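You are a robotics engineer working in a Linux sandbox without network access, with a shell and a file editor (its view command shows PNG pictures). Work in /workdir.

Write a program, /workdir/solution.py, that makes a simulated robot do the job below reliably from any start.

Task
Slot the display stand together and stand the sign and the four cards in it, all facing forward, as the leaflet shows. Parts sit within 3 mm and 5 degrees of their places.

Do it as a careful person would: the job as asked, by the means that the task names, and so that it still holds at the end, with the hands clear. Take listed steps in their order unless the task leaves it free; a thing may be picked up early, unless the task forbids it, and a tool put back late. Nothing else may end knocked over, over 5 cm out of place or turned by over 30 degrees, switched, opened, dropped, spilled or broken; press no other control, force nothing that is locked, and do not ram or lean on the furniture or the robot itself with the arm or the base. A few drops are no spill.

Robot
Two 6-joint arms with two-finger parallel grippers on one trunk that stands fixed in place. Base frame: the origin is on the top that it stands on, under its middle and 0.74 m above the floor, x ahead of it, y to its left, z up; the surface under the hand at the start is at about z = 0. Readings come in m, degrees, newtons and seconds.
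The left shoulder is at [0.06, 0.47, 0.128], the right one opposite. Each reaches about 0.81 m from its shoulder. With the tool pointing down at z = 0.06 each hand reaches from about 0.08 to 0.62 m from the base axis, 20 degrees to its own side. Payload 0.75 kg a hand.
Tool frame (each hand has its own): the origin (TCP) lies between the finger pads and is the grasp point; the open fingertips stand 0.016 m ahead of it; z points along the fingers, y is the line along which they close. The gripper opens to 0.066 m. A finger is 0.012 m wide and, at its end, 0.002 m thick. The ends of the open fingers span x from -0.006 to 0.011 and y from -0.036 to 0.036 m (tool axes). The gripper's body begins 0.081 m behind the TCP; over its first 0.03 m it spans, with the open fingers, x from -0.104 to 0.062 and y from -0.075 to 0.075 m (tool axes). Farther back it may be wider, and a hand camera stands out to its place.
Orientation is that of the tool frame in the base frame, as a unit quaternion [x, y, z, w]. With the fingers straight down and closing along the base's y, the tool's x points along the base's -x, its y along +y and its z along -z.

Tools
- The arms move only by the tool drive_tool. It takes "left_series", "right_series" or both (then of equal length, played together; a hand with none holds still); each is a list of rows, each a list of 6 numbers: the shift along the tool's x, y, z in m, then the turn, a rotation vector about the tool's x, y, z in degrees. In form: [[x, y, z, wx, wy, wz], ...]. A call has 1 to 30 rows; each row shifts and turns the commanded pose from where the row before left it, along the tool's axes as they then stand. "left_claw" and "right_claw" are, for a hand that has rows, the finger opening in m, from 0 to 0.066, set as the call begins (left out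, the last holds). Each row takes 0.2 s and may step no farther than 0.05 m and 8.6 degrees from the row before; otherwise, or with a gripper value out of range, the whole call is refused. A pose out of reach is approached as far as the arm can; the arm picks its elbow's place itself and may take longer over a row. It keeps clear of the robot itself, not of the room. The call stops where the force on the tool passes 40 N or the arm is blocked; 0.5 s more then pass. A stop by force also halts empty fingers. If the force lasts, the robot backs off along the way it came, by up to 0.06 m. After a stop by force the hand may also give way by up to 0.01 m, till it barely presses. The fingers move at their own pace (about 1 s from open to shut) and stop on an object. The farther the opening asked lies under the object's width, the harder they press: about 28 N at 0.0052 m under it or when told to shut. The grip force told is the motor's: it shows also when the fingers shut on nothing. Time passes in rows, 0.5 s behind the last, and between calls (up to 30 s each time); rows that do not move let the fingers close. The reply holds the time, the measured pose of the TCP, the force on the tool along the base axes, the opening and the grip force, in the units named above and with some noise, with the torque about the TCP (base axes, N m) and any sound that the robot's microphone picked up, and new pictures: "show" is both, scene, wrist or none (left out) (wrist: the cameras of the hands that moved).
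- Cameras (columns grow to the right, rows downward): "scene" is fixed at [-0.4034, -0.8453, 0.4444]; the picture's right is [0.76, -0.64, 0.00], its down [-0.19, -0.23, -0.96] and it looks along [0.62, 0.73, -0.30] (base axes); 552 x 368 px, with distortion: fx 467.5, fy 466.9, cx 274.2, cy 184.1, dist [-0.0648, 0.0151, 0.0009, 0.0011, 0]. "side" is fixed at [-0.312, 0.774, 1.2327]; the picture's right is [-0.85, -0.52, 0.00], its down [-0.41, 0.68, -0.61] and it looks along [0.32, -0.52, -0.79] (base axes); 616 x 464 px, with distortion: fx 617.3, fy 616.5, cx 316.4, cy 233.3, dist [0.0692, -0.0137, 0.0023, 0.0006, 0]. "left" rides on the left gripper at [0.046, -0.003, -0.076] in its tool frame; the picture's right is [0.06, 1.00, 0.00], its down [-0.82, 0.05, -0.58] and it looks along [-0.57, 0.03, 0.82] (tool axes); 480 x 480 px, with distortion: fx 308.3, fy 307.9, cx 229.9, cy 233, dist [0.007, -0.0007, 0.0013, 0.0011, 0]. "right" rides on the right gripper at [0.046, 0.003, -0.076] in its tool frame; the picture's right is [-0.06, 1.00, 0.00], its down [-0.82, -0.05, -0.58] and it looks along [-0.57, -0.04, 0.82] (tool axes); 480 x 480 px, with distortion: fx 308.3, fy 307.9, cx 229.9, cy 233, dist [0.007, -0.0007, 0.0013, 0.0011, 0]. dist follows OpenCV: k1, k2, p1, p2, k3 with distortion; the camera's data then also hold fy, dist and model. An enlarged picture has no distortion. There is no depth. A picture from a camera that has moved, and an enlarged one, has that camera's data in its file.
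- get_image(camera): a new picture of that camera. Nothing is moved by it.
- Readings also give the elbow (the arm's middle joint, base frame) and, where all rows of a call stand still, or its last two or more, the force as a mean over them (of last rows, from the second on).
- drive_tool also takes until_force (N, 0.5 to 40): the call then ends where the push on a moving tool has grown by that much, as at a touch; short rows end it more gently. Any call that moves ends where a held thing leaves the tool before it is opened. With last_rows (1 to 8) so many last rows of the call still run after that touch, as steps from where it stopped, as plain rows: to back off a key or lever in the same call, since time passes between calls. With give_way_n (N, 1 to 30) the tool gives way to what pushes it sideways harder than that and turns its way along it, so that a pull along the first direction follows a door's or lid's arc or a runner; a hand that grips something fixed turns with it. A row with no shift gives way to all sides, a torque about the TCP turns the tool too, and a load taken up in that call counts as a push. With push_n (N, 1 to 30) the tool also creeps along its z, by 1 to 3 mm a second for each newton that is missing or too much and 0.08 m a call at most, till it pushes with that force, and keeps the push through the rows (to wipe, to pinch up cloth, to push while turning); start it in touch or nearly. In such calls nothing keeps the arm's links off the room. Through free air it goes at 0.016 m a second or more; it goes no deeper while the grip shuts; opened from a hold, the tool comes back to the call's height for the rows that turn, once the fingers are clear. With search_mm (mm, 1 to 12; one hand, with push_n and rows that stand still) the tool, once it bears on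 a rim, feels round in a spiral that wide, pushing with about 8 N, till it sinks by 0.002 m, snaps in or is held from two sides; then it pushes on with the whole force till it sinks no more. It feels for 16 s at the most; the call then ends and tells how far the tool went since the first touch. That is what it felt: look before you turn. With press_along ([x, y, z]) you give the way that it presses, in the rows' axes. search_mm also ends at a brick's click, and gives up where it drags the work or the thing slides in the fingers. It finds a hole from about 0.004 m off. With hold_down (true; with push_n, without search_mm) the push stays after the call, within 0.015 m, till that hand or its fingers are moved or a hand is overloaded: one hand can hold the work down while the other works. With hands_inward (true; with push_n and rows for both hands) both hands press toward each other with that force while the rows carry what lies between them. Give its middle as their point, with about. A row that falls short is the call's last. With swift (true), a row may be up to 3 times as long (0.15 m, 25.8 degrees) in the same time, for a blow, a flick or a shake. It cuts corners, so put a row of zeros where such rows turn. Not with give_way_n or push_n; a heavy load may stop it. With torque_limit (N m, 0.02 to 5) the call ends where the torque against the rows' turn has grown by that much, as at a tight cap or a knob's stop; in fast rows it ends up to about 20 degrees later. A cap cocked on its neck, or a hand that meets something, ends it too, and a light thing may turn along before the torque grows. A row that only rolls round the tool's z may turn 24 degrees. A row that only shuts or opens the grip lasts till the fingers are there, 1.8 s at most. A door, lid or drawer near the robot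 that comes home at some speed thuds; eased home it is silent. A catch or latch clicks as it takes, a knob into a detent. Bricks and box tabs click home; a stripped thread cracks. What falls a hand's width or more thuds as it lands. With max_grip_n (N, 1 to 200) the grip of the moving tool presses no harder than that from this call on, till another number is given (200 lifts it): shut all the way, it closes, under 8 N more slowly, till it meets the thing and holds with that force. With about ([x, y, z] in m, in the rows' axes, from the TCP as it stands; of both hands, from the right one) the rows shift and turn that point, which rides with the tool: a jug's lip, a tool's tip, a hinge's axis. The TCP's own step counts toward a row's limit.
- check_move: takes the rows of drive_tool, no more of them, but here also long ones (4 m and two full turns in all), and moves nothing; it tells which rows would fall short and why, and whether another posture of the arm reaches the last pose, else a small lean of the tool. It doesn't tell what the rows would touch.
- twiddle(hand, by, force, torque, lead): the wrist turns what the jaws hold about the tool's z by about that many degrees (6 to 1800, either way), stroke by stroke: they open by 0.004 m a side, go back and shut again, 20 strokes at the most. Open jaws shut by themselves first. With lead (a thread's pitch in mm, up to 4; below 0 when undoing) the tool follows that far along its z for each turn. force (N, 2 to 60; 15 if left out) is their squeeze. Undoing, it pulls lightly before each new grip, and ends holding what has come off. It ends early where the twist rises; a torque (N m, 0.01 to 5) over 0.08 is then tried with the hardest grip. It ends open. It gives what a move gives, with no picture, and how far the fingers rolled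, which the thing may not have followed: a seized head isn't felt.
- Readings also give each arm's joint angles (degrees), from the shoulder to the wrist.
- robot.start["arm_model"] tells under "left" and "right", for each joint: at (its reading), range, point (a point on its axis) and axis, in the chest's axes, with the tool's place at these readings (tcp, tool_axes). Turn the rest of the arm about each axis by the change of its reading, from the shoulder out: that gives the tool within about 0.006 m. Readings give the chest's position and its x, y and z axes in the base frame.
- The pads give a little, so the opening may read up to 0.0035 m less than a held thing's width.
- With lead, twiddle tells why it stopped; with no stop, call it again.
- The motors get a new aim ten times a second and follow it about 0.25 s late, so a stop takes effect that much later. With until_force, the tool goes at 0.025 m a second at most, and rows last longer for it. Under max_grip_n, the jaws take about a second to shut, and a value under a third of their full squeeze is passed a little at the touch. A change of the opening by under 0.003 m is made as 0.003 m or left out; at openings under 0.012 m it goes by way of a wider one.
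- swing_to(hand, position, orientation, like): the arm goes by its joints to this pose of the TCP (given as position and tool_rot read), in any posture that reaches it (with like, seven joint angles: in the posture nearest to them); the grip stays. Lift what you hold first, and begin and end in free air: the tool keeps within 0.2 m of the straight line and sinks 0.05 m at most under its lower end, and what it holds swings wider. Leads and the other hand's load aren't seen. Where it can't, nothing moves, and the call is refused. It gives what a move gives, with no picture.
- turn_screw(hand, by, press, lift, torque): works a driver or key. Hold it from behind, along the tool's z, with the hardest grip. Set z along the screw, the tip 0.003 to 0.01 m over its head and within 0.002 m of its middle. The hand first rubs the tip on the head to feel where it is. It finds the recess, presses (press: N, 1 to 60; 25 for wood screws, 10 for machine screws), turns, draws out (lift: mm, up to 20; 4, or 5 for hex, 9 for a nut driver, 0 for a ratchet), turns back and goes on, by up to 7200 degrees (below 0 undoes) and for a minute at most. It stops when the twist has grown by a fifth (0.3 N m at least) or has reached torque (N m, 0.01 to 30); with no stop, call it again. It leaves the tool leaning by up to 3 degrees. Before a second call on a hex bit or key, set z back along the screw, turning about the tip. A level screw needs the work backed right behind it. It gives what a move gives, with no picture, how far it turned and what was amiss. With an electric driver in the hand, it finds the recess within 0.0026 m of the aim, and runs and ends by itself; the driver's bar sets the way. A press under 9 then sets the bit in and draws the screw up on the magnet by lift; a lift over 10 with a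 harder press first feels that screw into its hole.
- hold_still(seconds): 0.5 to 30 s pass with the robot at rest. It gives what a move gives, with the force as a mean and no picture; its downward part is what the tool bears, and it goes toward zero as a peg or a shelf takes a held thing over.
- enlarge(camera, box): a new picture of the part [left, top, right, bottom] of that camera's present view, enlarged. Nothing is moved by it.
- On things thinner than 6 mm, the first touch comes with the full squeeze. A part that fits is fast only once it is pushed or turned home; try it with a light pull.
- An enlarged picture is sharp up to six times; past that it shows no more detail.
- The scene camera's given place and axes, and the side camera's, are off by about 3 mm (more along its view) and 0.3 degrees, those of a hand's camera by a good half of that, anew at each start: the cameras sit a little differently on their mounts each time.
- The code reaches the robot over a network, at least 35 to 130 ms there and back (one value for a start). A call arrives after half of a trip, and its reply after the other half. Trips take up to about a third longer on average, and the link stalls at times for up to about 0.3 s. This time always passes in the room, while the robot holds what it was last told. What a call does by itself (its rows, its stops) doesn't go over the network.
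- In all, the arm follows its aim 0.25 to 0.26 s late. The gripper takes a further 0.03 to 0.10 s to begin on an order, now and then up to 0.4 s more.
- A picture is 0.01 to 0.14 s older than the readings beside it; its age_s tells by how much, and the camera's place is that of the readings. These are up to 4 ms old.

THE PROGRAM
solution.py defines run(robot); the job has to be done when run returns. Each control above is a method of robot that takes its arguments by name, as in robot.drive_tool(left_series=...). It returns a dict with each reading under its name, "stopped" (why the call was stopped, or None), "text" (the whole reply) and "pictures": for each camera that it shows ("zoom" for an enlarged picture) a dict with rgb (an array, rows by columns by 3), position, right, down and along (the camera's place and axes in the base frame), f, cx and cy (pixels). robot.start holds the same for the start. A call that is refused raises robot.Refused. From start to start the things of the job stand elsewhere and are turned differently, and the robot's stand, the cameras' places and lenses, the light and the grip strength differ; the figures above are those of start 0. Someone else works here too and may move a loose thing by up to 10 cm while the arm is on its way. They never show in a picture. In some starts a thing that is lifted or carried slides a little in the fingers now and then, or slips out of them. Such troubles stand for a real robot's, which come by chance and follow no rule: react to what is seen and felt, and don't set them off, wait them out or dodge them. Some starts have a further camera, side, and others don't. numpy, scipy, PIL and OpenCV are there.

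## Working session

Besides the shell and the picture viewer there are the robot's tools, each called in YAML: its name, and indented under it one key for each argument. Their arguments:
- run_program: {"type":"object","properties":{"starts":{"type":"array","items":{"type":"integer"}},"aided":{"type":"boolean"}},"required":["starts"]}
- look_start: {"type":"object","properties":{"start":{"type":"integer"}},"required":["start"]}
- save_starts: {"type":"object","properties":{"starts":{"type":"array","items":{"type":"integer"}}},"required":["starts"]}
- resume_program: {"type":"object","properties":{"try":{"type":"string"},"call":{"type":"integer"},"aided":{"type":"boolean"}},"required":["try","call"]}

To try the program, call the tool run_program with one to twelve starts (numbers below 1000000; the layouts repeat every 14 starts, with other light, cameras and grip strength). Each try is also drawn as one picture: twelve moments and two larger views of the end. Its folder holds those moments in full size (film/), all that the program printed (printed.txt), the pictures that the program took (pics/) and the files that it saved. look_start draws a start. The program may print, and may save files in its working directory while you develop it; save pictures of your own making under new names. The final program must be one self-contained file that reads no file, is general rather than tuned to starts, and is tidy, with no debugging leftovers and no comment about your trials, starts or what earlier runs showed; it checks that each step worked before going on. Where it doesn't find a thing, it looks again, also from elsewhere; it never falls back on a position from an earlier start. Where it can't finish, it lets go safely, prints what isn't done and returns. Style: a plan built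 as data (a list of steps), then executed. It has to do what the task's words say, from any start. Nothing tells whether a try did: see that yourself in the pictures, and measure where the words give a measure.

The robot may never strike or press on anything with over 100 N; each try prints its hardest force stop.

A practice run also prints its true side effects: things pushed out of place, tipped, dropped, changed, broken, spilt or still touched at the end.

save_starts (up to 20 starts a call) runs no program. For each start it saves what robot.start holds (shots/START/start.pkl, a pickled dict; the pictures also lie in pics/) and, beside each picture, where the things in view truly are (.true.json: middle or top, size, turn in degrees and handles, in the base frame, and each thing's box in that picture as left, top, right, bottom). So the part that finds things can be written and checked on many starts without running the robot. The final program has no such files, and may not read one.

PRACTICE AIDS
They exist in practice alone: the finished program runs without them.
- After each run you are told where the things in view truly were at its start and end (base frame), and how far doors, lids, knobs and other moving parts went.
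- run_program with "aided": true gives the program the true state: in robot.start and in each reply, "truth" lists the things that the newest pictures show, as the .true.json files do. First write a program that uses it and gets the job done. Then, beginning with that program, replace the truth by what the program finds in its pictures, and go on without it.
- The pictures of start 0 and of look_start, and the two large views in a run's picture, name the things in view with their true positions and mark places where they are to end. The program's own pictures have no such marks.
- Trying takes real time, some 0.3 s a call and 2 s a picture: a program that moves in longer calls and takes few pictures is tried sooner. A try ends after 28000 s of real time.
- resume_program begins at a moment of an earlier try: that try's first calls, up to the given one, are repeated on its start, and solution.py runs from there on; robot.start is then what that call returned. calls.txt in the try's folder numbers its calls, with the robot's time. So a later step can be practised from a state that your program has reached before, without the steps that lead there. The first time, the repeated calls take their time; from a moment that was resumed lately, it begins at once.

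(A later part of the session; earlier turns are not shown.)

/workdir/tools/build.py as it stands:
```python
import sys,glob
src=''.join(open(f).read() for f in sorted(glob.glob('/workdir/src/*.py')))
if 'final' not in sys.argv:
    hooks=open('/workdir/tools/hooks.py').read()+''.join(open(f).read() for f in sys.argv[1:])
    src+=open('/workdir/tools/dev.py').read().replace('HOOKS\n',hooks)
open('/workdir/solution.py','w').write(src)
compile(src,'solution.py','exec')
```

```bash
cd /workdir && cat src/c_vision.py
```

```text
# ---------------------------------------------------------------- fitting shapes to pictures

EDGE_CONTRAST = 0.025
CHANCE_MATCH = 0.4


class Shot:
    """One picture without distortion, and the frame of the camera that took it."""

    def __init__(self, picture, camera):
        self.camera, self.f = camera, picture["f"]
        self.centre = np.array([picture["cx"], picture["cy"]])
        self.size = np.array(picture["rgb"].shape[1::-1])
        self.smooth = cv2.GaussianBlur(picture["rgb"].astype(np.float32), (0, 0), 0.8)

    def pixels(self, points):
        """Where points, given in the camera's frame, lie in the picture."""
        return points[..., :2] / np.maximum(points[..., 2:], 1e-3) * self.f + self.centre

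    def project(self, points):
        return self.pixels(apply(inverse(self.camera.pose), points))

    def inside(self, pixels, border=0):
        return np.all((pixels >= border) & (pixels <= self.size - 1 - border), axis=-1)

    def colours(self, pixels):
        grid = np.float32(pixels).reshape(len(pixels), -1, 2)
        found = cv2.remap(self.smooth, grid, None, cv2.INTER_LINEAR, borderMode=cv2.BORDER_REPLICATE)
        return found.reshape(*pixels.shape[:-1], 3)

    def without(self, bodies):
        """The same shot with these bodies blurred away."""
        mask = np.zeros(self.smooth.shape[:2], np.float32)
        for body in bodies:
            points = apply(inverse(self.camera.pose) @ body.pose, body.shape.points)
            if np.any(points[:, 2] > 0.02):
                cv2.fillConvexPoly(mask, cv2.convexHull(np.int32(self.pixels(points[points[:, 2] > 0.02]))), 1)
        mask = cv2.GaussianBlur(cv2.dilate(mask, np.ones((11, 11), np.uint8)), (0, 0), 2)[:, :, None]
        other = copy.copy(self)
        other.smooth = self.smooth * (1 - mask) + cv2.GaussianBlur(self.smooth, (0, 0), 15) * mask
        return other


def hidden(eye, points, bodies):
    """Which of the points one of the bodies hides from the eye."""
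    covered = np.zeros(len(points), bool)
    for body in bodies:
        back = inverse(body.pose)
        start = apply(back, eye)
        enter, leave = crossings(body.shape.boxes, start, apply(back, points) - start)
        covered |= np.any((enter < leave) & (enter < 1) & (leave > 0), axis=0)
    return covered


def visible_edges(shot, body, scene, spacing, anywhere=False):
    """Evenly spaced points on those edges of the body that the picture should show."""
    shape = body.shape
    to_camera = inverse(shot.camera.pose) @ body.pose
    points = apply(to_camera, shape.points)
    runs = shape.runs @ to_camera[:3, :3].T
    pixels = shot.pixels(points)
    depth = np.maximum(points[:, 2:], 1e-3)
    flow = (runs[:, :2] - points[:, :2] * runs[:, 2:] / depth) * shot.f / depth
    scale = np.linalg.norm(flow, axis=1) + 1e-9
    sight = inverse(to_camera)[:3, 3] - shape.points
    sight /= np.linalg.norm(sight, axis=1)[:, None]
    facing = np.stack([np.sum(sight * shape.face, 1), np.sum(sight * shape.other, 1)])
    shown = np.where(shape.hollow, facing.min(axis=0), facing.max(axis=0)) > shape.grazing
    shown &= (points[:, 2] > 0.02) & shot.inside(pixels, -60 if anywhere else 4) & (shape.room * scale > 2.0)
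    index = np.flatnonzero(shown)
    if len(index):
        bins = np.cumsum(shape.pitch[index] * scale[index]) // spacing * 1000 + shape.number[index]
        first = np.flatnonzero(np.r_[True, np.diff(bins) != 0])
        index = index[(first + np.r_[first[1:], len(index)] - 1) // 2]
        index = index[~hidden(shot.camera.pose[:3, 3], apply(body.pose, shape.points[index]), scene)]
    along = flow[index] / scale[index, None]
    return dict(index=index, points=points[index], pixels=pixels[index], along=along,
                normal=along[:, ::-1] * [1, -1],
                half=np.minimum(shape.room[index] * scale[index] - 1, spacing / 2))


def edge_candidates(shot, edges, reach, keep=4):
    """Offsets (pixels) and strengths (0 to 1) of the clearest edges across each model point."""
    radius = int(np.ceil(reach.max())) + 3
    across = np.arange(-radius, radius + 1.0)
    line = edges["pixels"][:, None] + across[None, :, None] * edges["normal"][:, None]
    side = np.linspace(-1, 1, 7)[None, :, None] * (edges["half"][:, None] * edges["along"])[:, None]
    profile = shot.colours(line[:, :, None] + side[:, None]).mean(axis=2)
    slope = (profile[:, 3:-1] - profile[:, 1:-3]) * 0.3 + (profile[:, 4:] - profile[:, :-4]) * 0.1
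    contrast = np.linalg.norm(slope, axis=2) / (profile[:, 2:-2].mean(axis=2) + 60)
    before, here, after = contrast[:, :-2], contrast[:, 1:-1], contrast[:, 2:]
    offsets = across[3:-3] + 0.5 * (before - after) / np.minimum(before - 2 * here + after, -1e-9)
    peak = (here > before) & (here >= after) & (np.abs(offsets) <= reach[:, None]) & shot.inside(line[:, 3:-3], 2)
    here = np.where(peak, here, 0)
    nearby = cv2.dilate(np.float32(here), np.ones((1, 9), np.uint8))
    strength = here ** 2 / (here ** 2 + EDGE_CONTRAST ** 2) * np.minimum(1, 3 * here / (nearby + 1e-9))
    best = np.argsort(-strength, axis=1)[:, :keep]
    strength = np.take_along_axis(strength, best, 1)
    return np.where(strength > 0, np.take_along_axis(offsets, best, 1), 1e4), strength


class Fit:
    """Moves cameras and bodies, as far as the belief allows, till the bodies' edges lie on those in the pictures.

    The unknowns are scaled so that the belief about them is a standard normal one.
    """

    def __init__(self, belief, shots, bodies, scene):
        self.belief, self.shots, self.bodies, self.scene = belief, shots, bodies, scene
        movers = [*bodies, *(shot.camera for shot in shots)]
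        self.frames = [frame for frame in belief.frames if any(mover.rides_on(frame) for mover in movers)]
        self.root = belief.root(self.frames)
        self.origin = [frame.state() for frame in self.frames]
        self.state, self.cover = np.zeros(len(self.root)), np.eye(len(self.root))
        self.support, self.seen, self.score = dict.fromkeys(bodies, 0.0), dict.fromkeys(bodies, 0), -np.inf

    def place(self, state):
        for frame, origin, step in zip(self.frames, self.origin, (self.root @ state).reshape(-1, 6)):
            frame.shift(origin, step)

    def slopes(self, camera, body, points, pull):
        """How far points of the body (in the camera's axes) move along `pull` for a unit step of each unknown."""
        columns = np.zeros((len(points), len(self.frames), 6))
        for i, frame in enumerate(self.frames):
            sign = body.rides_on(frame) - camera.rides_on(frame)
            if sign:
                back = inverse(frame.pose) @ camera.pose
                local_pull = sign * pull @ back[:3, :3].T
                columns[:, i] = np.c_[local_pull, np.cross(apply(back, points), local_pull)] @ frame.gain
        return columns.reshape(len(points), -1) @ self.root

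    def leverage(self, camera, frame):
        """The step of a frame, as the camera sees it, for a unit step of each unknown."""
        view = inverse(camera.pose) @ frame.pose
        axes = np.eye(3)
        points = apply(view, np.r_[0 * axes, axes[[1, 2, 0]]])
        rows = self.slopes(camera, frame, points, np.r_[axes, axes[[2, 0, 1]]] @ view[:3, :3].T)
        return np.r_[rows[:3], rows[3:] - rows[[2, 0, 1]]]

    def start_from(self, camera, frame, view):
        """Begins at the likeliest state in which the camera sees the frame about so."""
        for _ in range(3):
            self.place(self.state)
            lever = self.leverage(camera, frame)
            gain = lever.T @ np.linalg.inv(lever @ lever.T + np.diag(spread(0.3, 0.3, 0.3, 0.1, 0.1, 0.1) ** 2))
            self.state = gain @ (twist(inverse(frame.pose) @ camera.pose @ view) + lever @ self.state)
        gain = lever.T @ np.linalg.inv(lever @ lever.T + np.diag(spread(2.5, 2.5, 4, 1.5, 1.5, 1.5) ** 2))
        self.cover = self.cover - gain @ lever
        return self

    def measure(self, cover, spacing):
        found = []
        for shot in self.shots:
            for number, body in enumerate(self.bodies):
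                edges = visible_edges(shot, body, self.scene, spacing)
                if len(edges["index"]) == 0:
                    continue
                points, normal = edges["points"], edges["normal"]
                pull = np.c_[normal, -np.sum(normal * points[:, :2], 1) / points[:, 2]] * shot.f / points[:, 2:]
                slopes = self.slopes(shot.camera, body, points, pull)
                noise = np.hypot(0.6, 0.12 * MM * shot.f / points[:, 2])
                doubt = np.sqrt(np.sum(slopes @ cover * slopes, 1))
                offsets, strength = edge_candidates(shot, edges, np.clip(2.5 * doubt + 3 * noise, 4, 60))
                line = body.shape.number[edges["index"]]
                share = np.bincount(line)[line] ** -0.4
                found.append((slopes, offsets, strength, noise, share, np.full(len(line), number)))
        return [np.concatenate(column) for column in zip(*found)]

    def round(self, cover, starts, spacing):
        """Looks for edges as far off as `cover` allows, and takes the best of several descents."""
        self.place(self.state)
        found = self.measure(cover, spacing)
        if not found:
            return
        slopes, offsets, strength, noise, share, owner = found
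        unit = np.eye(len(self.state))
        steps = np.random.default_rng(0).standard_normal((starts, len(unit))) @ np.linalg.cholesky(cover).T
        steps[0] = 0
        doubt = np.sqrt(np.sum(slopes @ cover * slopes, 1))
        for slack in (0.5, 0.4, 0.3, 0.22, 0.16, 0.11, 0.07, 0.04, 0.02, 0, 0, 0):
            width = np.hypot(noise, slack * doubt)
            miss = offsets - (steps @ slopes.T)[:, :, None]
            liking = strength * np.exp(-0.25 * (miss / width[:, None]) ** 2)
            total = liking.sum(axis=2) + 1e-12
            miss = np.sum(liking * miss, axis=2) / total
            weight = total / (total + 0.3) * share / width ** 2
            normal = np.array([(slopes.T * row) @ slopes + unit for row in weight])
            gradient = (weight * miss) @ slopes - (self.state + steps)
            steps = steps + np.linalg.solve(normal, gradient[:, :, None])[:, :, 0]
        match = liking.max(axis=2)
        scores = 2 * (match - CHANCE_MATCH) @ share - 0.5 * np.sum((self.state + steps) ** 2, axis=1)
        best = int(np.argmax(scores))
        self.state, self.cover, self.score = self.state + steps[best], np.linalg.inv(normal[best]), scores[best]
        for number, body in enumerate(self.bodies):
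            mine = owner == number
            self.seen[body] = int(mine.sum())
            self.support[body] = float(match[best, mine].mean()) if mine.any() else 0.0

    def run(self, starts):
        """Fits in three ever finer rounds. The frames are left as they were."""
        first = self.cover
        self.round(first, starts, 16)
        self.round(9 * self.cover + 0.05 * first, max(1, starts // 3), 14)
        self.round(4 * self.cover + 0.001 * first, 1, 12)
        self.place(self.state)
        self.poses = {body: body.pose for body in self.bodies}
        self.place(0 * self.state)
        return self


@lru_cache(maxsize=2)
def edge_maps(shot, tolerance):
    """For eight directions, how near each pixel is to an edge that runs that way."""
    image = cv2.GaussianBlur(shot.smooth, (0, 0), 0.8)
    dx, dy = (cv2.Sobel(image, -1, *order, scale=1 / 8) for order in ((1, 0), (0, 1)))
    xx, yy, xy = np.sum(dx * dx, 2), np.sum(dy * dy, 2), np.sum(dx * dy, 2)
    contrast = (xx + yy) / (image.mean(axis=2) + 60) ** 2
    strength = contrast / (contrast + (1.3 * EDGE_CONTRAST) ** 2)
    angle = 0.5 * np.arctan2(2 * xy, xx - yy)
    disc = cv2.getStructuringElement(cv2.MORPH_ELLIPSE, (int(tolerance) | 1,) * 2)
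    maps = []
    for k in range(8):
        layer = cv2.blur(np.float32(strength * np.cos(angle - k * np.pi / 8) ** 16), (3, 3))
        maps.append(cv2.GaussianBlur(cv2.dilate(layer, disc), (0, 0), tolerance / 3))
    maps = np.array(maps)
    return maps - 0.7 * maps.mean(axis=0)


def guesses(shot, bodies, frame, root, scene, keep):
    """The likeliest poses of the frame before the camera, from a random search that `root` spreads."""
    points, bins, weights = [], [], []
    for body in bodies:
        edges = visible_edges(shot, body, scene, 14, anywhere=True)
        line = body.shape.number[edges["index"]]
        points.append(apply(inverse(frame.pose) @ body.pose, body.shape.points[edges["index"]]))
        bins.append(np.arctan2(edges["normal"][:, 1], edges["normal"][:, 0]))
        weights.append(np.bincount(line)[line] ** -0.3 if len(line) else np.zeros(0))
    points, bins, weights = np.concatenate(points), np.concatenate(bins), np.concatenate(weights)
    if len(points) < 10:
        return []
    random = np.random.default_rng(1)
    chosen = random.permutation(len(points))[:160]
    points, bins, weights = points[chosen], bins[chosen], weights[chosen]
    to_camera = inverse(shot.camera.pose) @ frame.pose

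    def view(states):
        steps = states @ root.T
        turns = np.float32(to_camera[:3, :3] @ Rotation.from_rotvec(steps[:, 3:]).as_matrix())
        shifts = np.float32(apply(to_camera, steps[:, :3]))
        return shot.pixels(np.float32(points) @ turns.transpose(0, 2, 1) + shifts[:, None])

    def rate(states, maps):
        scores = []
        for part in np.array_split(states, len(states) // 4000 + 1):
            pixels = view(part)
            roll = part @ root[3:].T @ to_camera[2, :3]
            layer = np.rint((bins + roll[:, None]) * 8 / np.pi).astype(int) % 8
            u, v = np.moveaxis(np.clip(pixels + 0.5, 0, shot.size - 1).astype(int), 2, 0)
            found = np.where(shot.inside(pixels), maps[layer, v, u], 0.1)
            scores.append(found @ weights / weights.sum() - 0.002 * np.sum(part ** 2, 1))
        return np.concatenate(scores)

    def distinct(states, scores, number, gap):
        order = np.argsort(-scores)[:40 * number]
        pixels, kept = view(states[order]), []
        for i in range(len(order)):
            if not kept or np.linalg.norm(pixels[kept] - pixels[i], axis=2).mean(axis=1).min() > gap:
                kept.append(i)
                if len(kept) == number:
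                    break
        return states[order[kept]]

    coarse, fine = edge_maps(shot, 13), edge_maps(shot, 5)
    states = random.standard_normal((20000, 6)) * 1.2
    states[0] = 0
    states = distinct(states, rate(states, coarse), 40, 8)
    motion = (view(0.01 * np.eye(6)) - view(np.zeros((1, 6)))).reshape(6, -1) / 0.01
    effect, directions = np.linalg.eigh(motion @ motion.T / len(points))
    for maps, step in ((coarse, 6), (coarse, 4), (fine, 3), (fine, 2), (fine, 1.5)):
        stride = directions * np.minimum(step / np.sqrt(np.abs(effect) + 1e-9), 0.5)
        trials = states[:, None] + random.standard_normal((len(states), 50, 6)) @ stride.T
        trials[:, 0] = states
        scores = rate(trials.reshape(-1, 6), maps).reshape(len(states), -1)
        states, scores = trials[np.arange(len(states)), scores.argmax(axis=1)], scores.max(axis=1)
    return [moved(to_camera, root @ state) for state in distinct(states, scores, keep, 5)]


def search(belief, shots, bodies, scene, frame, guide, keep=8):
    """Fits that begin at several guesses at where the frame lies in one shot, the guide."""
    camera = guide.camera
    fit = Fit(belief, shots, bodies, scene)
    lever = fit.leverage(camera, frame)
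    root = np.linalg.cholesky(lever @ lever.T + 1e-12 * np.eye(6))
    views = guesses(guide, [body for body in bodies if body.rides_on(frame)], frame, root, scene, keep)
    return [Fit(belief, shots, bodies, scene).start_from(camera, frame, view).run(8) for view in views]
```

```bash
cd /workdir && cat src/d_arm.py src/e_plan.py
```

```text
# ---------------------------------------------------------------- the arms

JOINTS = [0, 1, 3, 4, 5, 6]
SHOULDER, WRIST = [1], [3, 4, 5]
OTHER = {"left": "right", "right": "left"}
FULL_OPENING = 0.066
PICTURE = 480


class Trouble(Exception):
    """A step did not work out."""


class Slipped(Trouble):
    """What a hand held has left it."""


def pointing_down(x, y, z, yaw=0.0, pitch=0.0):
    """A hand pose; at a yaw of 0 degrees its camera looks ahead, and a pitch below 0 raises its view."""
    return flat(x, y, z, yaw * DEG) @ rigid(turn=(0, np.pi + pitch * DEG, 0))


def camera_pose(picture):
    pose = rigid(picture["position"])
    axes = np.array([picture["right"], picture["down"], picture["along"]]).T
    pose[:3, :3] = Rotation.from_matrix(axes).as_matrix()
    return pose


class Joints(Frame):
    """The pose that an arm's joints give. Its state is how far they truly lie from their readings."""

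    def __init__(self, model, chest):
        super().__init__(None, np.eye(4))
        self.points = np.array(model["point"])[JOINTS] + chest
        self.axes = np.array(model["axis"], float)[JOINTS]
        self.axes /= np.linalg.norm(self.axes, axis=1)[:, None]
        self.zero = np.array(model["at"])[JOINTS] * DEG
        self.tool = rigid(np.add(model["tcp"], chest))
        self.tool[:3, :3] = Rotation.from_matrix(np.transpose(model["tool_axes"])).as_matrix()
        self.angles, self.errors = self.zero, np.zeros(6)

    def forward(self, angles):
        """The tool's pose, and its step along its own axes for a turn of each joint."""
        pose, points, axes = np.eye(4), [], []
        for point, axis, turn in zip(self.points, self.axes, angles - self.zero):
            points.append(apply(pose, point))
            axes.append(pose[:3, :3] @ axis)
            pose = pose @ rigid(point, axis * turn) @ rigid(-point)
        pose = pose @ self.tool
        return pose, np.c_[np.cross(axes, pose[:3, 3] - points) @ pose[:3, :3], axes @ pose[:3, :3]].T

    def solve(self, pose, angles):
        for _ in range(4):
            here, gain = self.forward(angles)
            angles = angles + np.linalg.solve(gain, twist(inverse(here) @ pose))
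        return angles

    def state(self):
        return self.errors

    def shift(self, origin, step=0):
        self.errors = origin + step
        self.local, self.gain = self.forward(self.angles + self.errors)


class Arm:
    """One arm: where its hand and camera truly are, and moves that make up for the joints' friction."""

    def __init__(self, robot, side, belief):
        self.robot, self.side, self.belief = robot, side, belief
        start = robot.start
        self.joints = Joints(start["arm_model"][side], np.array(start["chest position"]))
        self.hand = Frame(self.joints, np.eye(4), block_shape(((-104, -75, -200), (62, 75, -81))))
        self.mount = inverse(self.reading(start)) @ camera_pose(start["pictures"][side])
        self.camera = Frame(self.hand, self.mount)
        self.lens = start["pictures"][side]
        self.fingers = [Frame(self.hand, np.eye(4), finger_shape()) for _ in range(2)]
        belief.reset(self.joints, np.array([0.8, 0.8, 0.8, 2.5, 2.5, 2.5]) * DEG)
        belief.reset(self.camera, spread(2, 2, 2, 0.2, 0.2, 0.2))
        self.last_view = None
        self.read(start)
        self.bias = np.zeros((2, 6))
        self.aim = self.joints.angles + self.lag(self.joints.angles, np.zeros(6)) / 2

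    def reading(self, reply):
        pose = rigid(reply[self.side + "_position"])
        pose[:3, :3] = Rotation.from_quat(reply[self.side + "_tool_rot"]).as_matrix()
        return pose

    def stands_at(self, reading, angles):
        self.joints.angles = self.joints.solve(reading, angles)
        self.joints.shift(self.joints.errors)

    def read(self, reply):
        self.stands_at(self.reading(reply), np.array(reply[self.side + "_joint angles"])[JOINTS] * DEG)
        self.opening = reply[self.side + "_grip_width"]
        for finger, turn in zip(self.fingers, (0, np.pi)):
            finger.local = flat(0, 0, 0, turn) @ flat(0, self.opening / 2)

    def shoot(self, points=None):
        """A picture, enlarged so that it just shows these points, or else the whole view."""
        box = [0, 0, PICTURE, PICTURE]
        if points is not None:
            seen = apply(inverse(self.camera.pose), points)
            pixels = seen[:, :2] / np.maximum(seen[:, 2:], 0.01) * self.lens["f"] + (self.lens["cx"], self.lens["cy"])
            low, high = np.clip(pixels.min(axis=0), 0, PICTURE), np.clip(pixels.max(axis=0), 0, PICTURE)
            size = int(np.clip(max(high - low) + 24, PICTURE // 5, PICTURE))
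            left, top = (int(corner) for corner in np.clip((low + high - size) / 2, 0, PICTURE - size))
            box = [left, top, left + size, top + size]
        picture = self.robot.enlarge(camera=self.side, box=box)["pictures"]["zoom"]
        self.stands_at(camera_pose(picture) @ inverse(self.mount), self.joints.angles)
        self.expect_drift()
        return Shot(picture, self.camera)

    def expect_drift(self):
        """What the joints' errors leave unexplained changes as the arm moves."""
        if self.last_view is None or np.abs(self.joints.angles - self.last_view).max() > 8 * DEG:
            self.hand.local = np.eye(4)
            self.belief.reset(self.hand, spread(0.9, 0.9, 0.9, 0.22, 0.22, 0.22))
            self.belief.blur(self.joints, np.full(6, 0.04 * DEG))
        else:
            self.belief.blur(self.hand, spread(0.35, 0.35, 0.35, 0.1, 0.1, 0.1))
        self.last_view = self.joints.angles

    def lag(self, angles, way):
        """How far each joint's aim must lie from it to keep it turning this way (1 or -1)."""
        reach = np.linalg.norm(self.joints.forward(angles)[0][:2, 3] - self.joints.points[0, :2])
        middle = np.array([0, 0.45 - 4 * reach, -0.3, 0, -0.15, 0])
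        band = np.array([0.1, 0.15 + 2.5 * reach, 0.25, 0.14, 0.2, 0.15])
        return (middle + way * band) * DEG + np.where(way > 0, self.bias[1], self.bias[0])

    def drive(self, **orders):
        try:
            reply = self.robot.drive_tool(**orders)
        except self.robot.Refused as refusal:
            raise Trouble(f"a move of the {self.side} arm was refused: {refusal}") from None
        self.read(reply)
        if reply["stopped"]:
            self.aim = self.joints.angles
            raise (Slipped if "left the tool" in reply["stopped"] else Trouble)(reply["stopped"])
        if "out of reach" in reply["text"]:
            self.aim = self.joints.angles + self.lag(self.joints.angles, np.zeros(6))
            raise Trouble(f"the {self.side} arm fell short of its way")

    def follow(self, path, opening=None, rest=1, learn=True):
        """Leads the joints through these angles, one set to a row. Joints that need not turn are left alone."""
        aims, last, way = [self.aim], self.joints.angles, np.zeros(6)
        for angles in path:
            turning = np.abs(angles - last) > 0.02 * DEG
            way, last = np.where(turning, np.sign(angles - last), way), np.where(turning, angles, last)
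            aim = np.where(turning, angles + self.lag(angles, way), aims[-1])
            step = twist(inverse(self.joints.forward(aims[-1])[0]) @ self.joints.forward(aim)[0])
            pieces = int(max(np.linalg.norm(step[:3]) / 0.045, np.linalg.norm(step[3:]) / (8 * DEG))) + 1
            aims.extend(np.linspace(aims[-1], aim, pieces + 1)[1:])
        poses = [self.joints.forward(aim)[0] for aim in aims]
        rows = [(twist(inverse(a) @ b) / [1, 1, 1, DEG, DEG, DEG]).tolist() for a, b in zip(poses, poses[1:])]
        rows += [[0.0] * 6] * rest
        claw = {} if opening is None else {self.side + "_claw": opening}
        for first in range(0, len(rows), 30):
            self.drive(**{self.side + "_series": rows[first:first + 30]}, **claw)
        self.aim = aims[-1]
        if learn:
            short = np.clip(last - self.joints.angles, -DEG, DEG)
            self.bias += 0.7 * short * np.array([way < 0, way > 0])

    def reachable(self, pose):
        """The pose, drawn toward the shoulder as far as the arm's length demands."""
        _, shoulder, elbow, _, wrist, _ = self.joints.points
        length = 0.995 * (np.linalg.norm(elbow - shoulder) + np.linalg.norm(wrist - elbow))
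        span = apply(pose @ inverse(self.joints.tool), wrist) - shoulder
        excess = max(0, np.linalg.norm(span) - length)
        if excess > 0.04:
            raise Trouble(f"the {self.side} arm does not reach so far")
        return rigid(-excess * span / np.linalg.norm(span)) @ pose

    def path(self, poses, pace):
        """Joint angles that lead the true hand through these poses, eased in and out."""
        poses = [self.hand.pose, *poses]
        marks = np.cumsum([0, *(distance(a, b) + 1e-9 for a, b in zip(poses, poses[1:]))])
        count = int(1.3 * marks[-1] / pace) + 1
        path, angles = [], self.joints.angles + self.joints.errors
        for t in np.arange(1, count + 1) / count:
            place = np.interp((t - 0.08 * np.sin(2 * np.pi * t)) * marks[-1], marks, range(len(poses)))
            leg = min(int(place), len(poses) - 2)
            pose = self.reachable(between(poses[leg], poses[leg + 1], place - leg))
            before, angles = angles, self.joints.solve(pose @ inverse(self.hand.local), angles)
            if np.abs(angles - before).max() > 35 * DEG:
                raise Trouble(f"the {self.side} arm cannot follow that way")
            path.append(angles - self.joints.errors)
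        return path

    def move(self, goal, within=None, pace=0.035, opening=None, via=()):
        """Takes the hand to a pose and, if asked, corrects till it is so near to it."""
        self.follow(self.path([*via, goal], pace), opening, rest=2)
        for _ in range(4):
            if within is None or np.linalg.norm(twist(inverse(self.hand.pose) @ goal) * [1, 1, 1, 0.1, 0.1, 0.1]) < within:
                break
            self.follow(self.path([goal], pace))

    def course(self, frame, goal):
        """Turns of shoulder and wrist that take a frame on the hand to a goal, and the step that the wrist makes."""
        gain = transfer(inverse(frame.pose) @ self.joints.pose) @ self.joints.gain
        rows, columns = [0, 1, 2, 5], SHOULDER + WRIST
        course = np.zeros(6)
        course[columns] = np.linalg.solve(gain[np.ix_(rows, columns)], twist(inverse(frame.pose) @ goal)[rows])
        return course, gain[:, WRIST] @ course[WRIST]

    def line_up(self, frame, goal, play):
        """Turns the wrist till the shoulder alone would take the frame to the goal, within the play along x and y."""
        for _ in range(6):
            course, miss = self.course(frame, goal)
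            if np.all(np.abs(miss[:2]) < play) and abs(miss[5]) < 0.25 * DEG:
                break
            course[SHOULDER] = 0
            self.follow([self.joints.angles + course])

    def lower(self, frame, goal):
        """Turns the shoulder alone, which is soft, till the frame would be at the goal's height."""
        course, _ = self.course(frame, goal)
        course[WRIST] = 0
        self.follow(self.joints.angles + np.outer([0.4, 0.7, 1], np.maximum(course, 0)), learn=False)

    def grip(self, opening):
        self.follow([], opening, rest=3)


# ---------------------------------------------------------------- the plan

@dataclass(eq=False)
class Kind:
    """A kind of part and how it is handled. Lengths are in m."""

    shape: Shape
    side: str               # the hand that takes it
    grasps: list            # that hand's poses on the part, the best one first
    foot: float             # its lowest point, over its origin
    top: float              # its highest point
    thickness: tuple        # what the opening may read while it is gripped
    gap: float              # finger opening to take it with
    release: float          # finger opening to leave it with
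    clear: float            # from this height over its seat on it touches nothing
    entry: float            # at this height over its seat it enters the tight fit
    play: tuple             # how near to the seat it has to be then, along x and y
    leans: bool = False     # whether it is a plate, thin enough to lean in its slot


CHEEK = Kind(cheek_shape(), "left", [pointing_down(0.022, 0, 0.062)], foot=-0.0115, top=0.080, thickness=(0.003, 0.009),
             gap=0.032, release=0.032, clear=0.0115, entry=0.0115, play=(0.0008, 0.0005))
LEDGE = Kind(ledge_shape(), "left", [pointing_down(0, y, z, -90) for z in (0.020, 0.025, 0.029) for y in (0, 0.033, -0.033)],
             foot=0, top=0.022, thickness=(0.019, 0.028), gap=0.042, release=0.038, clear=0.013, entry=0.005, play=(0.0005, 0.00025))
SIGN = Kind(sign_shape(), "right", [pointing_down(0, 0, 0.108, 90, -15)], foot=0, top=0.122, thickness=(-0.001, 0.004),
            gap=0.026, release=0.018, clear=0.012, entry=0.012, play=(0.0004, 0.0007), leans=True)
CARD = Kind(card_shape(), "right", [pointing_down(0, 0, 0.098, 90, -15)], foot=0, top=0.105, thickness=(-0.001, 0.004),
            gap=0.026, release=0.016, clear=0.012, entry=0.012, play=(0.0004, 0.0007), leans=True)


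@dataclass(eq=False)
class Step:
    """Puts the named part on its seat, which is given in the host's axes."""

    name: str
    kind: Kind
    host: str
    seat: tuple


PLAN = [
    Step("right cheek", CHEEK, "plinth", (0, -0.060, 0.020)),
    Step("left cheek", CHEEK, "plinth", (0, 0.060, 0.020)),
    Step("front ledge", LEDGE, "plinth", (-0.044, 0, 0.027)),
    Step("middle ledge", LEDGE, "plinth", (0, 0, 0.057)),
    Step("top ledge", LEDGE, "plinth", (0.044, 0, 0.087)),
    Step("sign", SIGN, "top ledge", (0, 0, 0.010)),
    Step("purple card", CARD, "middle ledge", (0, 0.041, 0.010)),
    Step("yellow card", CARD, "middle ledge", (0, -0.041, 0.010)),
    Step("green card", CARD, "front ledge", (0, 0.041, 0.010)),
    Step("pink card", CARD, "front ledge", (0, -0.041, 0.010)),
]

COLOURS = {"pink": (238, 165, 205), "purple": (120, 85, 185), "yellow": (225, 195, 65), "green": (40, 130, 105)}

SURVEY = [
    ("plinth", "left", pointing_down(0.09, 0.03, 0.24)),
    ("plinth", "left", pointing_down(0.17, 0.13, 0.24, -90)),
    ("board", "left", pointing_down(0.0, 0.24, 0.2)),
    ("board", "left", pointing_down(0.06, 0.30, 0.2, -90)),
    ("plinth", "right", pointing_down(0.17, -0.1, 0.24, 90)),
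    ("plinth", "right", pointing_down(0.09, -0.03, 0.24)),
    ("rack", "right", pointing_down(-0.02, -0.25, 0.25)),
]

LOOKOUTS = {
    "plinth": [("left", pointing_down(0.17, 0.20, 0.26, -90)), ("right", pointing_down(0.17, -0.20, 0.26, 90)),
               ("left", pointing_down(0.05, 0.15, 0.28, -45)), ("right", pointing_down(0.05, -0.15, 0.28, 45))],
    "board": [("left", pointing_down(0.06, 0.33, 0.26, -90)), ("left", pointing_down(0.0, 0.24, 0.26)),
              ("left", pointing_down(0.2, 0.34, 0.26, -90))],
    "rack": [("right", pointing_down(-0.02, -0.25, 0.27)), ("right", pointing_down(0.04, -0.36, 0.27, 60))],
}
```

```bash
cd /workdir && cat src/f_world.py
```

```text
# ---------------------------------------------------------------- the table

NUDGED = spread(4, 4, 0.1, 0.1, 0.1, 3)
MOVED = spread(50, 50, 0.1, 0.1, 0.1, 18)
TUMBLED = spread(45, 45, 10, 6, 4, 14)
SLID = spread(3, 0.1, 7, 0.1, 4, 0.1)
SKEWED = spread(15, 0.5, 8, 1, 8, 1)
TIPPED = spread(4, 1, 2, 1, 10, 1)


def rolled(angle):
    """A ledge's pose after a turn about its length."""
    return flat(0, 0, LEDGE.top / 2) @ rigid(turn=(0, angle, 0)) @ flat(0, 0, -LEDGE.top / 2)


class World:
    """The things on the table, and what the hands' cameras tell of them."""

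    def __init__(self, robot):
        self.belief = Belief()
        self.arms = {side: Arm(robot, side, self.belief) for side in ("left", "right")}
        self.parts, self.found = [], set()
        self.plinth = self.add_part("plinth", None, flat(0.17, 0), plinth_shape(), spread(25, 20, 0.1, 0.05, 0.05, 9))
        board = Frame(None, flat(0.2, 0.245, 0.02), block_shape(((-72, -48, -12), (72, 48, -0.5))), "board")
        rack = Frame(None, flat(0.15, -0.255, 0.008), block_shape(((-160, -98, 0), (15, 98, 12))), "rack")
        self.groups = {"plinth": self.plinth, "board": board, "rack": rack}
        for holder in (board, rack):
            self.belief.reset(holder, spread(18, 18, 0.5, 0.1, 0.1, 6))
        for y in (-0.035, 0.035):
            self.add_part("cheek", board, flat(0, y), CHEEK.shape, spread(0.7, 0.7, 0.2, 0.7, 0.1, 0.3))
        for x in (-0.100, -0.156, -0.212):
            self.add_part("ledge", board, flat(x, 0, -0.012), LEDGE.shape, spread(2.5, 5, 0.2, 0.1, 0.1, 2))
        self.add_part("sign", rack, flat(0, 0), SIGN.shape, spread(1, 1, 0.5, 0.1, 1.5, 0.3))
        for x, y in product((-0.0715, -0.1415), (0.053, -0.053)):
            self.add_part("card", rack, flat(x, y), CARD.shape, spread(1.5, 1, 0.5, 0.1, 2, 0.4))
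        hands = [frame for arm in self.arms.values() for frame in (arm.hand, *arm.fingers)]
        trunk = Frame(None, np.eye(4), block_shape(((-35, -35, 0), (35, 35, 90))), "trunk")
        self.scene = [*self.parts, board, rack, *hands, trunk]

    def add_part(self, name, parent, local, shape, sigma):
        self.parts.append(self.belief.reset(Frame(parent, local, shape, name), sigma))
        return self.parts[-1]

    def put(self, part, parent, local, sigma, pivot=None):
        """Believes the part to be in another place from now on."""
        part.parent, part.local = parent, local
        self.belief.reset(part, sigma, pivot)

    def obstacles(self, *apart):
        """Points all over the things that no hand holds."""
        hands = [arm.hand for arm in self.arms.values()]
        things = [body for body in self.scene if body not in apart and not any(map(body.rides_on, hands))]
        return np.concatenate([apply(body.pose, body.shape.hull) for body in things])

    # ------------------------------------------------------------ getting about

    def headroom(self, arm, pose, margin):
        """How far the hand, with what it holds, has to be raised from a pose to pass over the things below."""
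        points = self.obstacles()
        points = points[np.linalg.norm(points[:, :2] - pose[:2, 3], axis=1) < 0.2]
        lifts = [0.0]
        for body in (body for body in self.scene if body.rides_on(arm.hand)):
            there = pose @ inverse(arm.hand.pose) @ body.pose
            boxes = body.shape.boxes + np.array([[-margin], [margin]])
            enter, leave = crossings(boxes, apply(inverse(there), points), -there[2, :3])
            floor = there[2, 3] + np.min(boxes * there[2, :3], axis=1).sum(axis=1).min()
            lifts += [leave[enter < leave].max(initial=-1), -floor]
        return max(lifts)

    def travel(self, arm, goal, height=0.0):
        """Takes a hand to a pose: at this height at least, and else as low as the things on the way allow."""
        start = arm.hand.pose
        poses = [between(start, goal, share) for share in np.linspace(0, 1, int(distance(start, goal) / 0.012) + 2)]
        places = np.array([pose[:3, 3] for pose in poses])
        lifts = np.array([self.headroom(arm, raised(pose, -0.008), 0.010) for pose in poses])
        gaps = np.linalg.norm(places[:, None, :2] - places[:, :2], axis=2)
        levels = np.maximum(np.max(places[:, 2] + lifts - gaps, axis=1), height)
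        levels = np.minimum(np.maximum.accumulate(levels), np.maximum.accumulate(levels[::-1])[::-1])
        arm.move(goal, via=[raised(pose, level - pose[2, 3]) for pose, level in zip(poses, levels)])

    def view_from(self, arm, pose, height=0.2):
        """Takes an empty hand to a pose, and only there opens its fingers out of the camera's way."""
        self.travel(arm, pose, height)
        if arm.opening < FULL_OPENING - 0.005:
            arm.grip(FULL_OPENING)

    # ------------------------------------------------------------ looking

    def in_view(self, shots, part):
        return sum(len(visible_edges(shot, part, self.scene, 12)["index"]) for shot in shots)

    def twins(self, part):
        return [other for other in self.found if other.shape is part.shape and other is not part]

    def best_fit(self, shots, wanted, doubts):
        """Fits the wanted parts and the steady ones around them; then again for each frame that may have moved."""
        steady = [part for part in self.found if part.shape not in (SIGN.shape, CARD.shape) or not part.rides_on(self.plinth)]
        bodies = [part for part in self.parts if part in wanted or part in steady and self.in_view(shots, part) > 8]
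        best = Fit(self.belief, shots, bodies, self.scene).run(24)
        bar = best.score + 5
        for frame, *doubt in doubts:
            for fit in search(self.belief.blurred(frame, *doubt), shots, bodies, self.scene, frame, shots[0]):
                apart = all(np.linalg.norm((fit.poses[part] - twin.pose)[:3, 3]) > 0.02
                            for part in wanted for twin in self.twins(part) if not twin.rides_on(frame))
                if fit.score > bar and apart:
                    best, bar = fit, fit.score
        return best

    def look(self, shots, wanted, *doubts, spare=0):
        """Brings the belief up to date, if the pictures show the wanted parts, or all but a spare few."""
        if not wanted:
            return False
        fit = self.best_fit(shots, wanted, doubts)
        shown = [part for part in wanted if fit.support[part] >= 0.42 and fit.seen[part] >= 12]
        if len(shown) < len(wanted) - spare:
            return False
        self.belief.adopt(fit)
        self.found.update(shown)
        return True

    def hunt(self, shots, ledge, near):
        """Tries a ledge about a pose on each of its faces, in all directions, and by the stand also on it or propped against it."""
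        x, y = near[:2, 3]
        points = self.obstacles(ledge)
        floor = points[np.linalg.norm(points[:, :2] - (x, y), axis=1) < 0.06, 2].max(initial=0)
        levels = [(0.01, 0)] + [(0.03, -20), (0.06, -20), (0.06, 0), (0.09, 0)] * int(floor > 0.035)
        lays = [flat(x, y, z, yaw * DEG) @ rigid(turn=(slope * DEG, 0, 0))
                for (z, slope), yaw in product(levels, range(-75, 90, 30)) if z < 0.02 or abs(yaw) < 50]
        twins = self.twins(ledge)
        guide, fits = shots[0].without(twins), []
        for lay, roll in product([near, *lays], range(0, 360, 90)):
            self.put(ledge, None, lay @ rolled(roll * DEG), TUMBLED, Frame(None, flat(*lay[:3, 3])))
            fits += search(self.belief, shots, [ledge, *twins], self.scene, ledge, guide, keep=3)
        best = max(fits, key=lambda fit: fit.score, default=None)
        self.put(ledge, None, best.poses[ledge] if best else near, spread(3, 3, 3, 1.5, 1.5, 1.5))

    def find(self, thing, *views):
        """Looks for a part or a group of parts, from these views and then from others, till one shows it."""
        parent, local, near = thing.parent, thing.local, thing.pose
        nearest = min(self.groups.values(), key=lambda group: abs(group.pose[1, 3] - near[1, 3]))
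        for side, view in (*views, *LOOKOUTS[nearest.name]):
            arm = self.arms[side]
            if any(part.rides_on(arm.hand) for part in self.parts):
                continue
            try:
                self.view_from(arm, view)
            except Trouble:
                continue
            shots = [arm.shoot()]
            if thing.shape is LEDGE.shape:
                shots.append(self.arms[OTHER[side]].shoot(near[:3, 3] * (1, 1, 0.5) + np.r_[np.eye(3), -np.eye(3)] * (0.12, 0.15, 0.05)))
                self.hunt(shots, thing, near)
            wanted = [part for part in self.parts if part is thing or part.rides_on(thing) and self.in_view(shots, part) > 20]
            doubts = [(group, MOVED) for group in self.groups.values() if thing.rides_on(group)]
            if thing.shape in (CHEEK.shape, SIGN.shape, CARD.shape):
                doubts.append((thing, TIPPED))
            if self.look(shots, wanted, (thing, NUDGED)) or self.look(shots, wanted, *doubts, spare=len(wanted) // 3):
                return shots
            thing.parent, thing.local = parent, local
        raise Trouble(f"the {thing.name} was not found")

    def survey(self):
        """Finds all parts from several sides, which also tells how the arms' readings are off."""
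        for name, *view in SURVEY:
            shots = self.find(self.groups[name], view)
        self.name_cards(shots[0])

    def name_cards(self, shot):
        cards = [part for part in self.parts if part.name == "card"]
        grid = np.array([(-1.5, y, z) for y in range(-30, 31, 6) for z in range(20, 100, 6)]) * MM
        tints = []
        for card in cards:
            points = apply(card.pose, grid)
            pixels = shot.project(points)
            shown = shot.inside(pixels) & ~hidden(shot.camera.pose[:3, 3], points, self.scene)
            tint = np.median(shot.colours(pixels[shown]), axis=0)
            tints.append(tint / tint.sum())
        names = min(permutations(COLOURS), key=lambda names: sum(
            np.linalg.norm(tint - np.divide(COLOURS[name], sum(COLOURS[name]))) for tint, name in zip(tints, names)))
        for card, name in zip(cards, names):
            card.name = name + " card"
```

```bash
cd /workdir && cat src/g_job.py
```

```text
# ---------------------------------------------------------------- the job

ATTEMPTS = 9
QUARTER, TOPPLE = 90 * DEG, 58 * DEG
PINCH, LOOSE, FORK = 0.004, 0.0065, 0.018
FULL_LEAN, PROPPED = 4.8 * DEG, 2 * DEG


class Job:
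    """Carries out the steps of the plan."""

    def __init__(self, robot):
        self.world = World(robot)
        self.belief, self.arms = self.world.belief, self.world.arms
        self.chosen = {"plinth": self.world.plinth}
        self.done, self.unseen, self.home = [], [], None

    def cast(self, step):
        """The step's part and the arm that handles it."""
        return self.chosen[step.name], self.arms[step.kind.side]

    def holds(self, step):
        part, arm = self.cast(step)
        return part.rides_on(arm.hand)

    def seat(self, step, height=0.0):
        return self.chosen[step.host].pose @ rigid(step.seat) @ flat(0, 0, height)

    def offset(self, step):
        return twist(inverse(self.seat(step)) @ self.chosen[step.name].pose)

    def in_place(self, step):
        offset = self.offset(step)
        return offset[2] < 0.002 and np.linalg.norm(offset[:2]) < 0.003 and abs(offset[3]) < 2 * DEG

    def lean(self, step):
        return self.offset(step)[4]

    def upright(self, step):
        return not step.kind.leans or abs(self.lean(step)) * step.kind.top / 2 < 0.0017

    def roll(self, step):
        """The turn about its length, in whole quarters, that a ledge lies in."""
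        up = self.chosen[step.name].pose[2]
        return round(np.arctan2(-up[0], up[2]) / QUARTER) * QUARTER if step.kind is LEDGE else 0

    # ------------------------------------------------------------ looking at the stand

    def watch(self, side):
        """Puts a hand where its camera sees the front of the stand from the side."""
        x, y = self.world.plinth.pose[:2, 3]
        view = (pointing_down(max(x - 0.19, -0.03), y + 0.19, 0.2, -44, -20) if side == "left"
                else pointing_down(max(x - 0.11, 0.04), y - 0.21, 0.2, 60, -12))
        arm = self.arms[side]
        if np.linalg.norm((arm.hand.pose - view)[:3, 3]) > 0.025:
            self.world.view_from(arm, view)
        return arm

    def sight(self, step):
        """Measures, with both hands' cameras, how the step's part lies to its seat."""
        world, (part, arm) = self.world, self.cast(step)
        watcher = self.watch(OTHER[arm.side])
        outline = part.shape.points[::10]
        shots = [watcher.shoot(np.r_[apply(part.pose, outline), apply(self.seat(step), outline)]), arm.shoot()]
        self.belief.blur(world.plinth, spread(0.4, 0.4, 0, 0, 0, 0.2))
        self.belief.blur(part, spread(0.3, 0.3, 0.3, 0.3, 0.3, 0.3))
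        stand = [self.chosen[name] for name in ("plinth", *(done.name for done in self.done if not done.kind.leans))]
        wanted = [part, max(stand, key=lambda member: world.in_view(shots, member))]
        slight, large = ([(part, SLID, arm.hand)], (part, SKEWED, arm.hand)) if self.holds(step) else ([], (part, TIPPED))
        if not world.look(shots, wanted, *slight) and not world.look(shots, wanted, large, (world.plinth, NUDGED)):
            raise Trouble(f"the {step.name} or the stand is not where it should be")

    # ------------------------------------------------------------ taking

    def take(self, step):
        """Looks at the part from close by, grips it where the fingers have room, and lifts it a little."""
        world, kind, (part, arm) = self.world, step.kind, self.cast(step)
        grasps = [rolled(-self.roll(step)) @ grasp for grasp in kind.grasps]
        above, expected = kind.top + 0.036 - kind.grasps[0][2, 3], part.pose
        world.view_from(arm, raised(part.pose @ grasps[0], above), kind.top + 0.06)
        self.belief.blur(part, spread(0.5, 0.5, 0.1, 0.1, 0.1, 0.3))
        seen = world.look([arm.shoot()], [part], (part, NUDGED))
        if not seen or kind is LEDGE and np.linalg.norm((part.pose - expected)[:3, 3]) > 0.008:
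            raise Trouble(f"the {step.name} is not where it was")
        self.home = part.parent, part.local
        arm.move(raised(part.pose @ grasps[0], above - 0.006), opening=kind.gap)
        grasp = min(grasps, key=lambda grasp: world.headroom(arm, part.pose @ grasp, -0.001))
        arm.move(raised(part.pose @ grasp, kind.top + 0.024 - kind.grasps[0][2, 3]), 0.0025)
        arm.move(part.pose @ grasp, 0.0015, pace=0.01)
        arm.grip(0)
        if not kind.thickness[0] < arm.opening < kind.thickness[1]:
            raise Trouble(f"the {step.name} was not gripped")
        part.attach(arm.hand)
        held, closing = twist(grasp @ part.local), np.abs(grasp[:3, 1])
        world.put(part, arm.hand, inverse(grasp) @ rigid(held[:3] * (1 - closing), held[3:] * closing),
                  spread(2, 0.6, 2, 0.6, 1.5, 0.7), arm.hand)
        arm.move(raised(arm.hand.pose, 0.025), pace=0.008)

    def turn_over(self, step):
        """Lets a ledge that is not upright topple onto its next face, on the block that the cheeks stood in."""
        world, (part, arm), roll = self.world, self.cast(step), self.roll(step)
        way = -1 if roll == QUARTER else 1
        spot = world.groups["board"].pose @ flat(-0.03 * way, 0)
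        pose = spot @ rolled(roll + way * TOPPLE) @ inverse(part.local)
        world.travel(arm, raised(pose, 0.02))
        arm.move(raised(pose, 0.001), pace=0.005)
        arm.grip(arm.opening + 0.009)
        world.put(part, None, spot @ rolled(roll + way * QUARTER), NUDGED)
        arm.move(arm.hand.pose @ flat(0, 0, -0.05), pace=0.008)

    # ------------------------------------------------------------ fitting

    def lead(self, step, height):
        """The part's pose on its way in. A card leads with its inner corner, which cannot tip the ledge."""
        outward = np.sign(step.seat[1]) if step.kind.leans else 0
        return self.seat(step, height) @ rigid((0, -0.0006 * outward, 0), (2 * DEG * outward, 0, 0))

    def over(self, step, height, ahead=0.0, aside=0.0):
        """The hand's pose that holds the part so far over, in front of and beside its seat."""
        return self.lead(step, height) @ flat(-ahead, aside) @ inverse(self.chosen[step.name].local)

    def carry(self, step):
        kind, arm = step.kind, self.arms[step.kind.side]
        self.watch(OTHER[arm.side])
        self.world.travel(arm, self.over(step, kind.clear + 0.023, 0.012, 0.006 if arm.side == "left" else -0.006))
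        self.sight(step)

    def enter(self, step):
        """Leads the part's foot into its fit and tells whether it went in."""
        kind, (part, arm) = step.kind, self.cast(step)
        foot = Frame(part, flat(0, 0, kind.foot))
        mouth = kind.foot + kind.entry
        arm.move(self.over(step, kind.clear + 0.011, 0.001), 0.002)
        arm.move(self.over(step, kind.entry + 0.006), pace=0.004)
        self.sight(step)
        for press in (0.003, 0.004, 0.005, 0.006, 0.007, 0.008):
            arm.line_up(foot, self.lead(step, mouth), kind.play)
            arm.lower(foot, self.lead(step, mouth - press))
            if self.offset(step)[2] < kind.entry - 0.003:
                arm.follow(arm.path([self.over(step, -0.002)], 0.003), learn=False)
                break
        self.sight(step)
        return self.offset(step)[2] < 0.55 * kind.entry

    def settle(self, step):
        """The part is no longer held: it lies about on its seat."""
        sigma = spread(0.5, 0.8, 1.5, 0.7, 2.5 if step.kind.leans else 1, 0.4)
        self.world.put(self.chosen[step.name], self.chosen[step.host], rigid(step.seat), sigma)

    def withdraw(self, step):
        """Opens the fingers a little and lifts them off the part."""
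        kind, arm = step.kind, self.arms[step.kind.side]
        if kind.leans and arm.opening < PINCH:
            arm.grip(LOOSE)
        if arm.opening < kind.release - 0.003:
            arm.grip(kind.release)
        arm.move(raised(arm.hand.pose, kind.top + 0.04 - kind.grasps[0][2, 3]), pace=0.012)

    def fit(self, step):
        self.carry(step)
        if not any(self.enter(step) for _ in range(4)):
            raise Trouble(f"the {step.name} does not go in")
        self.settle(step)
        self.withdraw(step)
        self.sight(step)
        if not self.in_place(step):
            raise Trouble(f"the {step.name} does not sit in its place")

    # ------------------------------------------------------------ one step, with its mishaps

    def lose(self, step):
        """The part has left the fingers. A ledge may lie anywhere below; another part can only be used if it fell into a slot."""
        part = self.chosen[step.name]
        if step.kind is LEDGE:
            self.world.put(part, None, part.pose, TUMBLED)
        elif np.linalg.norm(self.offset(step)[:2]) < 0.03:
            self.settle(step)
        else:
            self.world.put(part, *self.home, spread(1.5, 1.5, 1.5, 1, 2, 1))

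    def recover(self, step):
        """Backs off and looks anew: for the stand if the part is in the hand, else for the part."""
        part, arm = self.cast(step)
        if self.holds(step):
            arm.move(raised(arm.hand.pose, 0.03), pace=0.008)
            self.world.find(self.world.plinth)
        else:
            self.withdraw(step)
            if step.kind is not LEDGE:
                self.world.find(part)
                return
            for height in (0.24, 0.18):
                x, y, _ = apply(part.pose, (0, 0, step.kind.top / 2))
                heading = np.arctan2(-part.pose[0, 1], part.pose[1, 1])
                self.world.find(part, (arm.side, flat(x, y, 0, heading) @ pointing_down(0, 0.06, height, -90)))

    def put_back(self, step):
        """Sets a held part down where it was taken, and lets go."""
        part, arm = self.cast(step)
        if self.holds(step):
            with suppress(Trouble):
                pose = Frame(*self.home).pose @ inverse(part.local)
                self.world.travel(arm, raised(pose, 0.025))
                arm.move(raised(pose, 0.016), 0.001)
                arm.move(pose, pace=0.004)
            part.attach(None)
        self.withdraw(step)

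    def do(self, step):
        self.chosen[step.name] = next(part for part in self.world.parts
                                      if step.name.endswith(part.name) and part not in self.chosen.values())
        for attempt in range(ATTEMPTS):
            try:
                if attempt:
                    self.recover(step)
                if not self.holds(step):
                    self.take(step)
                if self.roll(step):
                    self.turn_over(step)
                    continue
                self.fit(step)
                self.done.append(step)
                return
            except Trouble as trouble:
                print(f"{step.name}, attempt {attempt + 1}: {trouble}")
                if isinstance(trouble, Slipped):
                    self.lose(step)
        self.put_back(step)
        raise Trouble(f"the {step.name} could not be fitted")

    # ------------------------------------------------------------ finishing

    def inspect(self):
        """Looks at the plates in the stand from both sides."""
        points = np.concatenate([apply(part.pose, part.shape.points[::10]) for part in self.chosen.values()])
        shots = [self.watch(side).shoot(points) for side in self.arms]
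        self.belief.blur(self.world.plinth, spread(1, 1, 0, 0, 0, 0.5))
        self.unseen = []
        for step in self.done:
            if step.kind.leans:
                part = self.chosen[step.name]
                self.belief.blur(part, spread(0.3, 0.3, 0.1, 0.1, 3, 0.2))
                if not self.world.look(shots, [part], (part, TIPPED)):
                    self.unseen.append(step)

    def straighten(self, step):
        """Tips a leaning plate upright with one finger.

        At full lean its foot lies against the slot's other wall, and that wall then keeps it from falling on.
        """
        kind, arm = step.kind, self.arms[step.kind.side]
        way, lever, free = np.sign(self.lean(step)), kind.top - 0.008, FORK / 2 - 0.001

        def fork(lean, aside=0.0, height=0.004):
            grasp = kind.grasps[0]
            return self.seat(step) @ flat(way * (lean * lever + aside), 0, kind.top + height - grasp[2, 3]) @ grasp

        arm.grip(FORK)
        self.world.travel(arm, fork(abs(self.lean(step)), height=0.036), 0.2)
        self.sight(step)
        arm.move(fork(way * self.lean(step), height=0.024), 0.0015)
        arm.move(fork(way * self.lean(step)), pace=0.006)
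        if way * self.lean(step) < FULL_LEAN - DEG:
            arm.move(fork(FULL_LEAN, 0.002), pace=0.003, opening=LOOSE)
        arm.move(fork(PROPPED, -free), pace=0.002, opening=FORK)
        for _ in range(3):
            self.settle(step)
            self.sight(step)
            short = way * self.lean(step)
            if short < 0.4 * DEG or arm.opening < LOOSE:
                break
            arm.grip(max(arm.opening - 2 * short * lever, PINCH))
        arm.grip(FORK)
        arm.move(raised(arm.hand.pose, 0.035), pace=0.008)

    def finish(self):
        """Straightens leaning plates, the front ones first, till a look finds all of them upright."""
        for _ in range(16):
            self.inspect()
            leaning = [step for step in self.done if step not in self.unseen and not self.upright(step)]
            if not leaning:
                return
            try:
                self.straighten(leaning[-1])
            except Trouble as trouble:
                print(f"{leaning[-1].name}, straightening: {trouble}")
                self.withdraw(leaning[-1])
        self.inspect()

    def undone(self):
        return [step.name for step in PLAN
                if step not in self.done or step in self.unseen or not (self.in_place(step) and self.upright(step))]


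def run(robot):
    job = Job(robot)
    try:
        job.world.survey()
        for step in PLAN:
            job.do(step)
        job.finish()
    except Trouble as trouble:
        print(f"Stopped: {trouble}")
    undone = job.undone()
    print("Not done: " + ", ".join(undone) if undone else "The stand is together, with the sign and the four cards in it.")
```

```bash
cd /workdir && python3 tools/build.py && grep -c "" solution.py && ls runs | tail -3
```

```text
1470
025_start2
025_start6
025_start9
```

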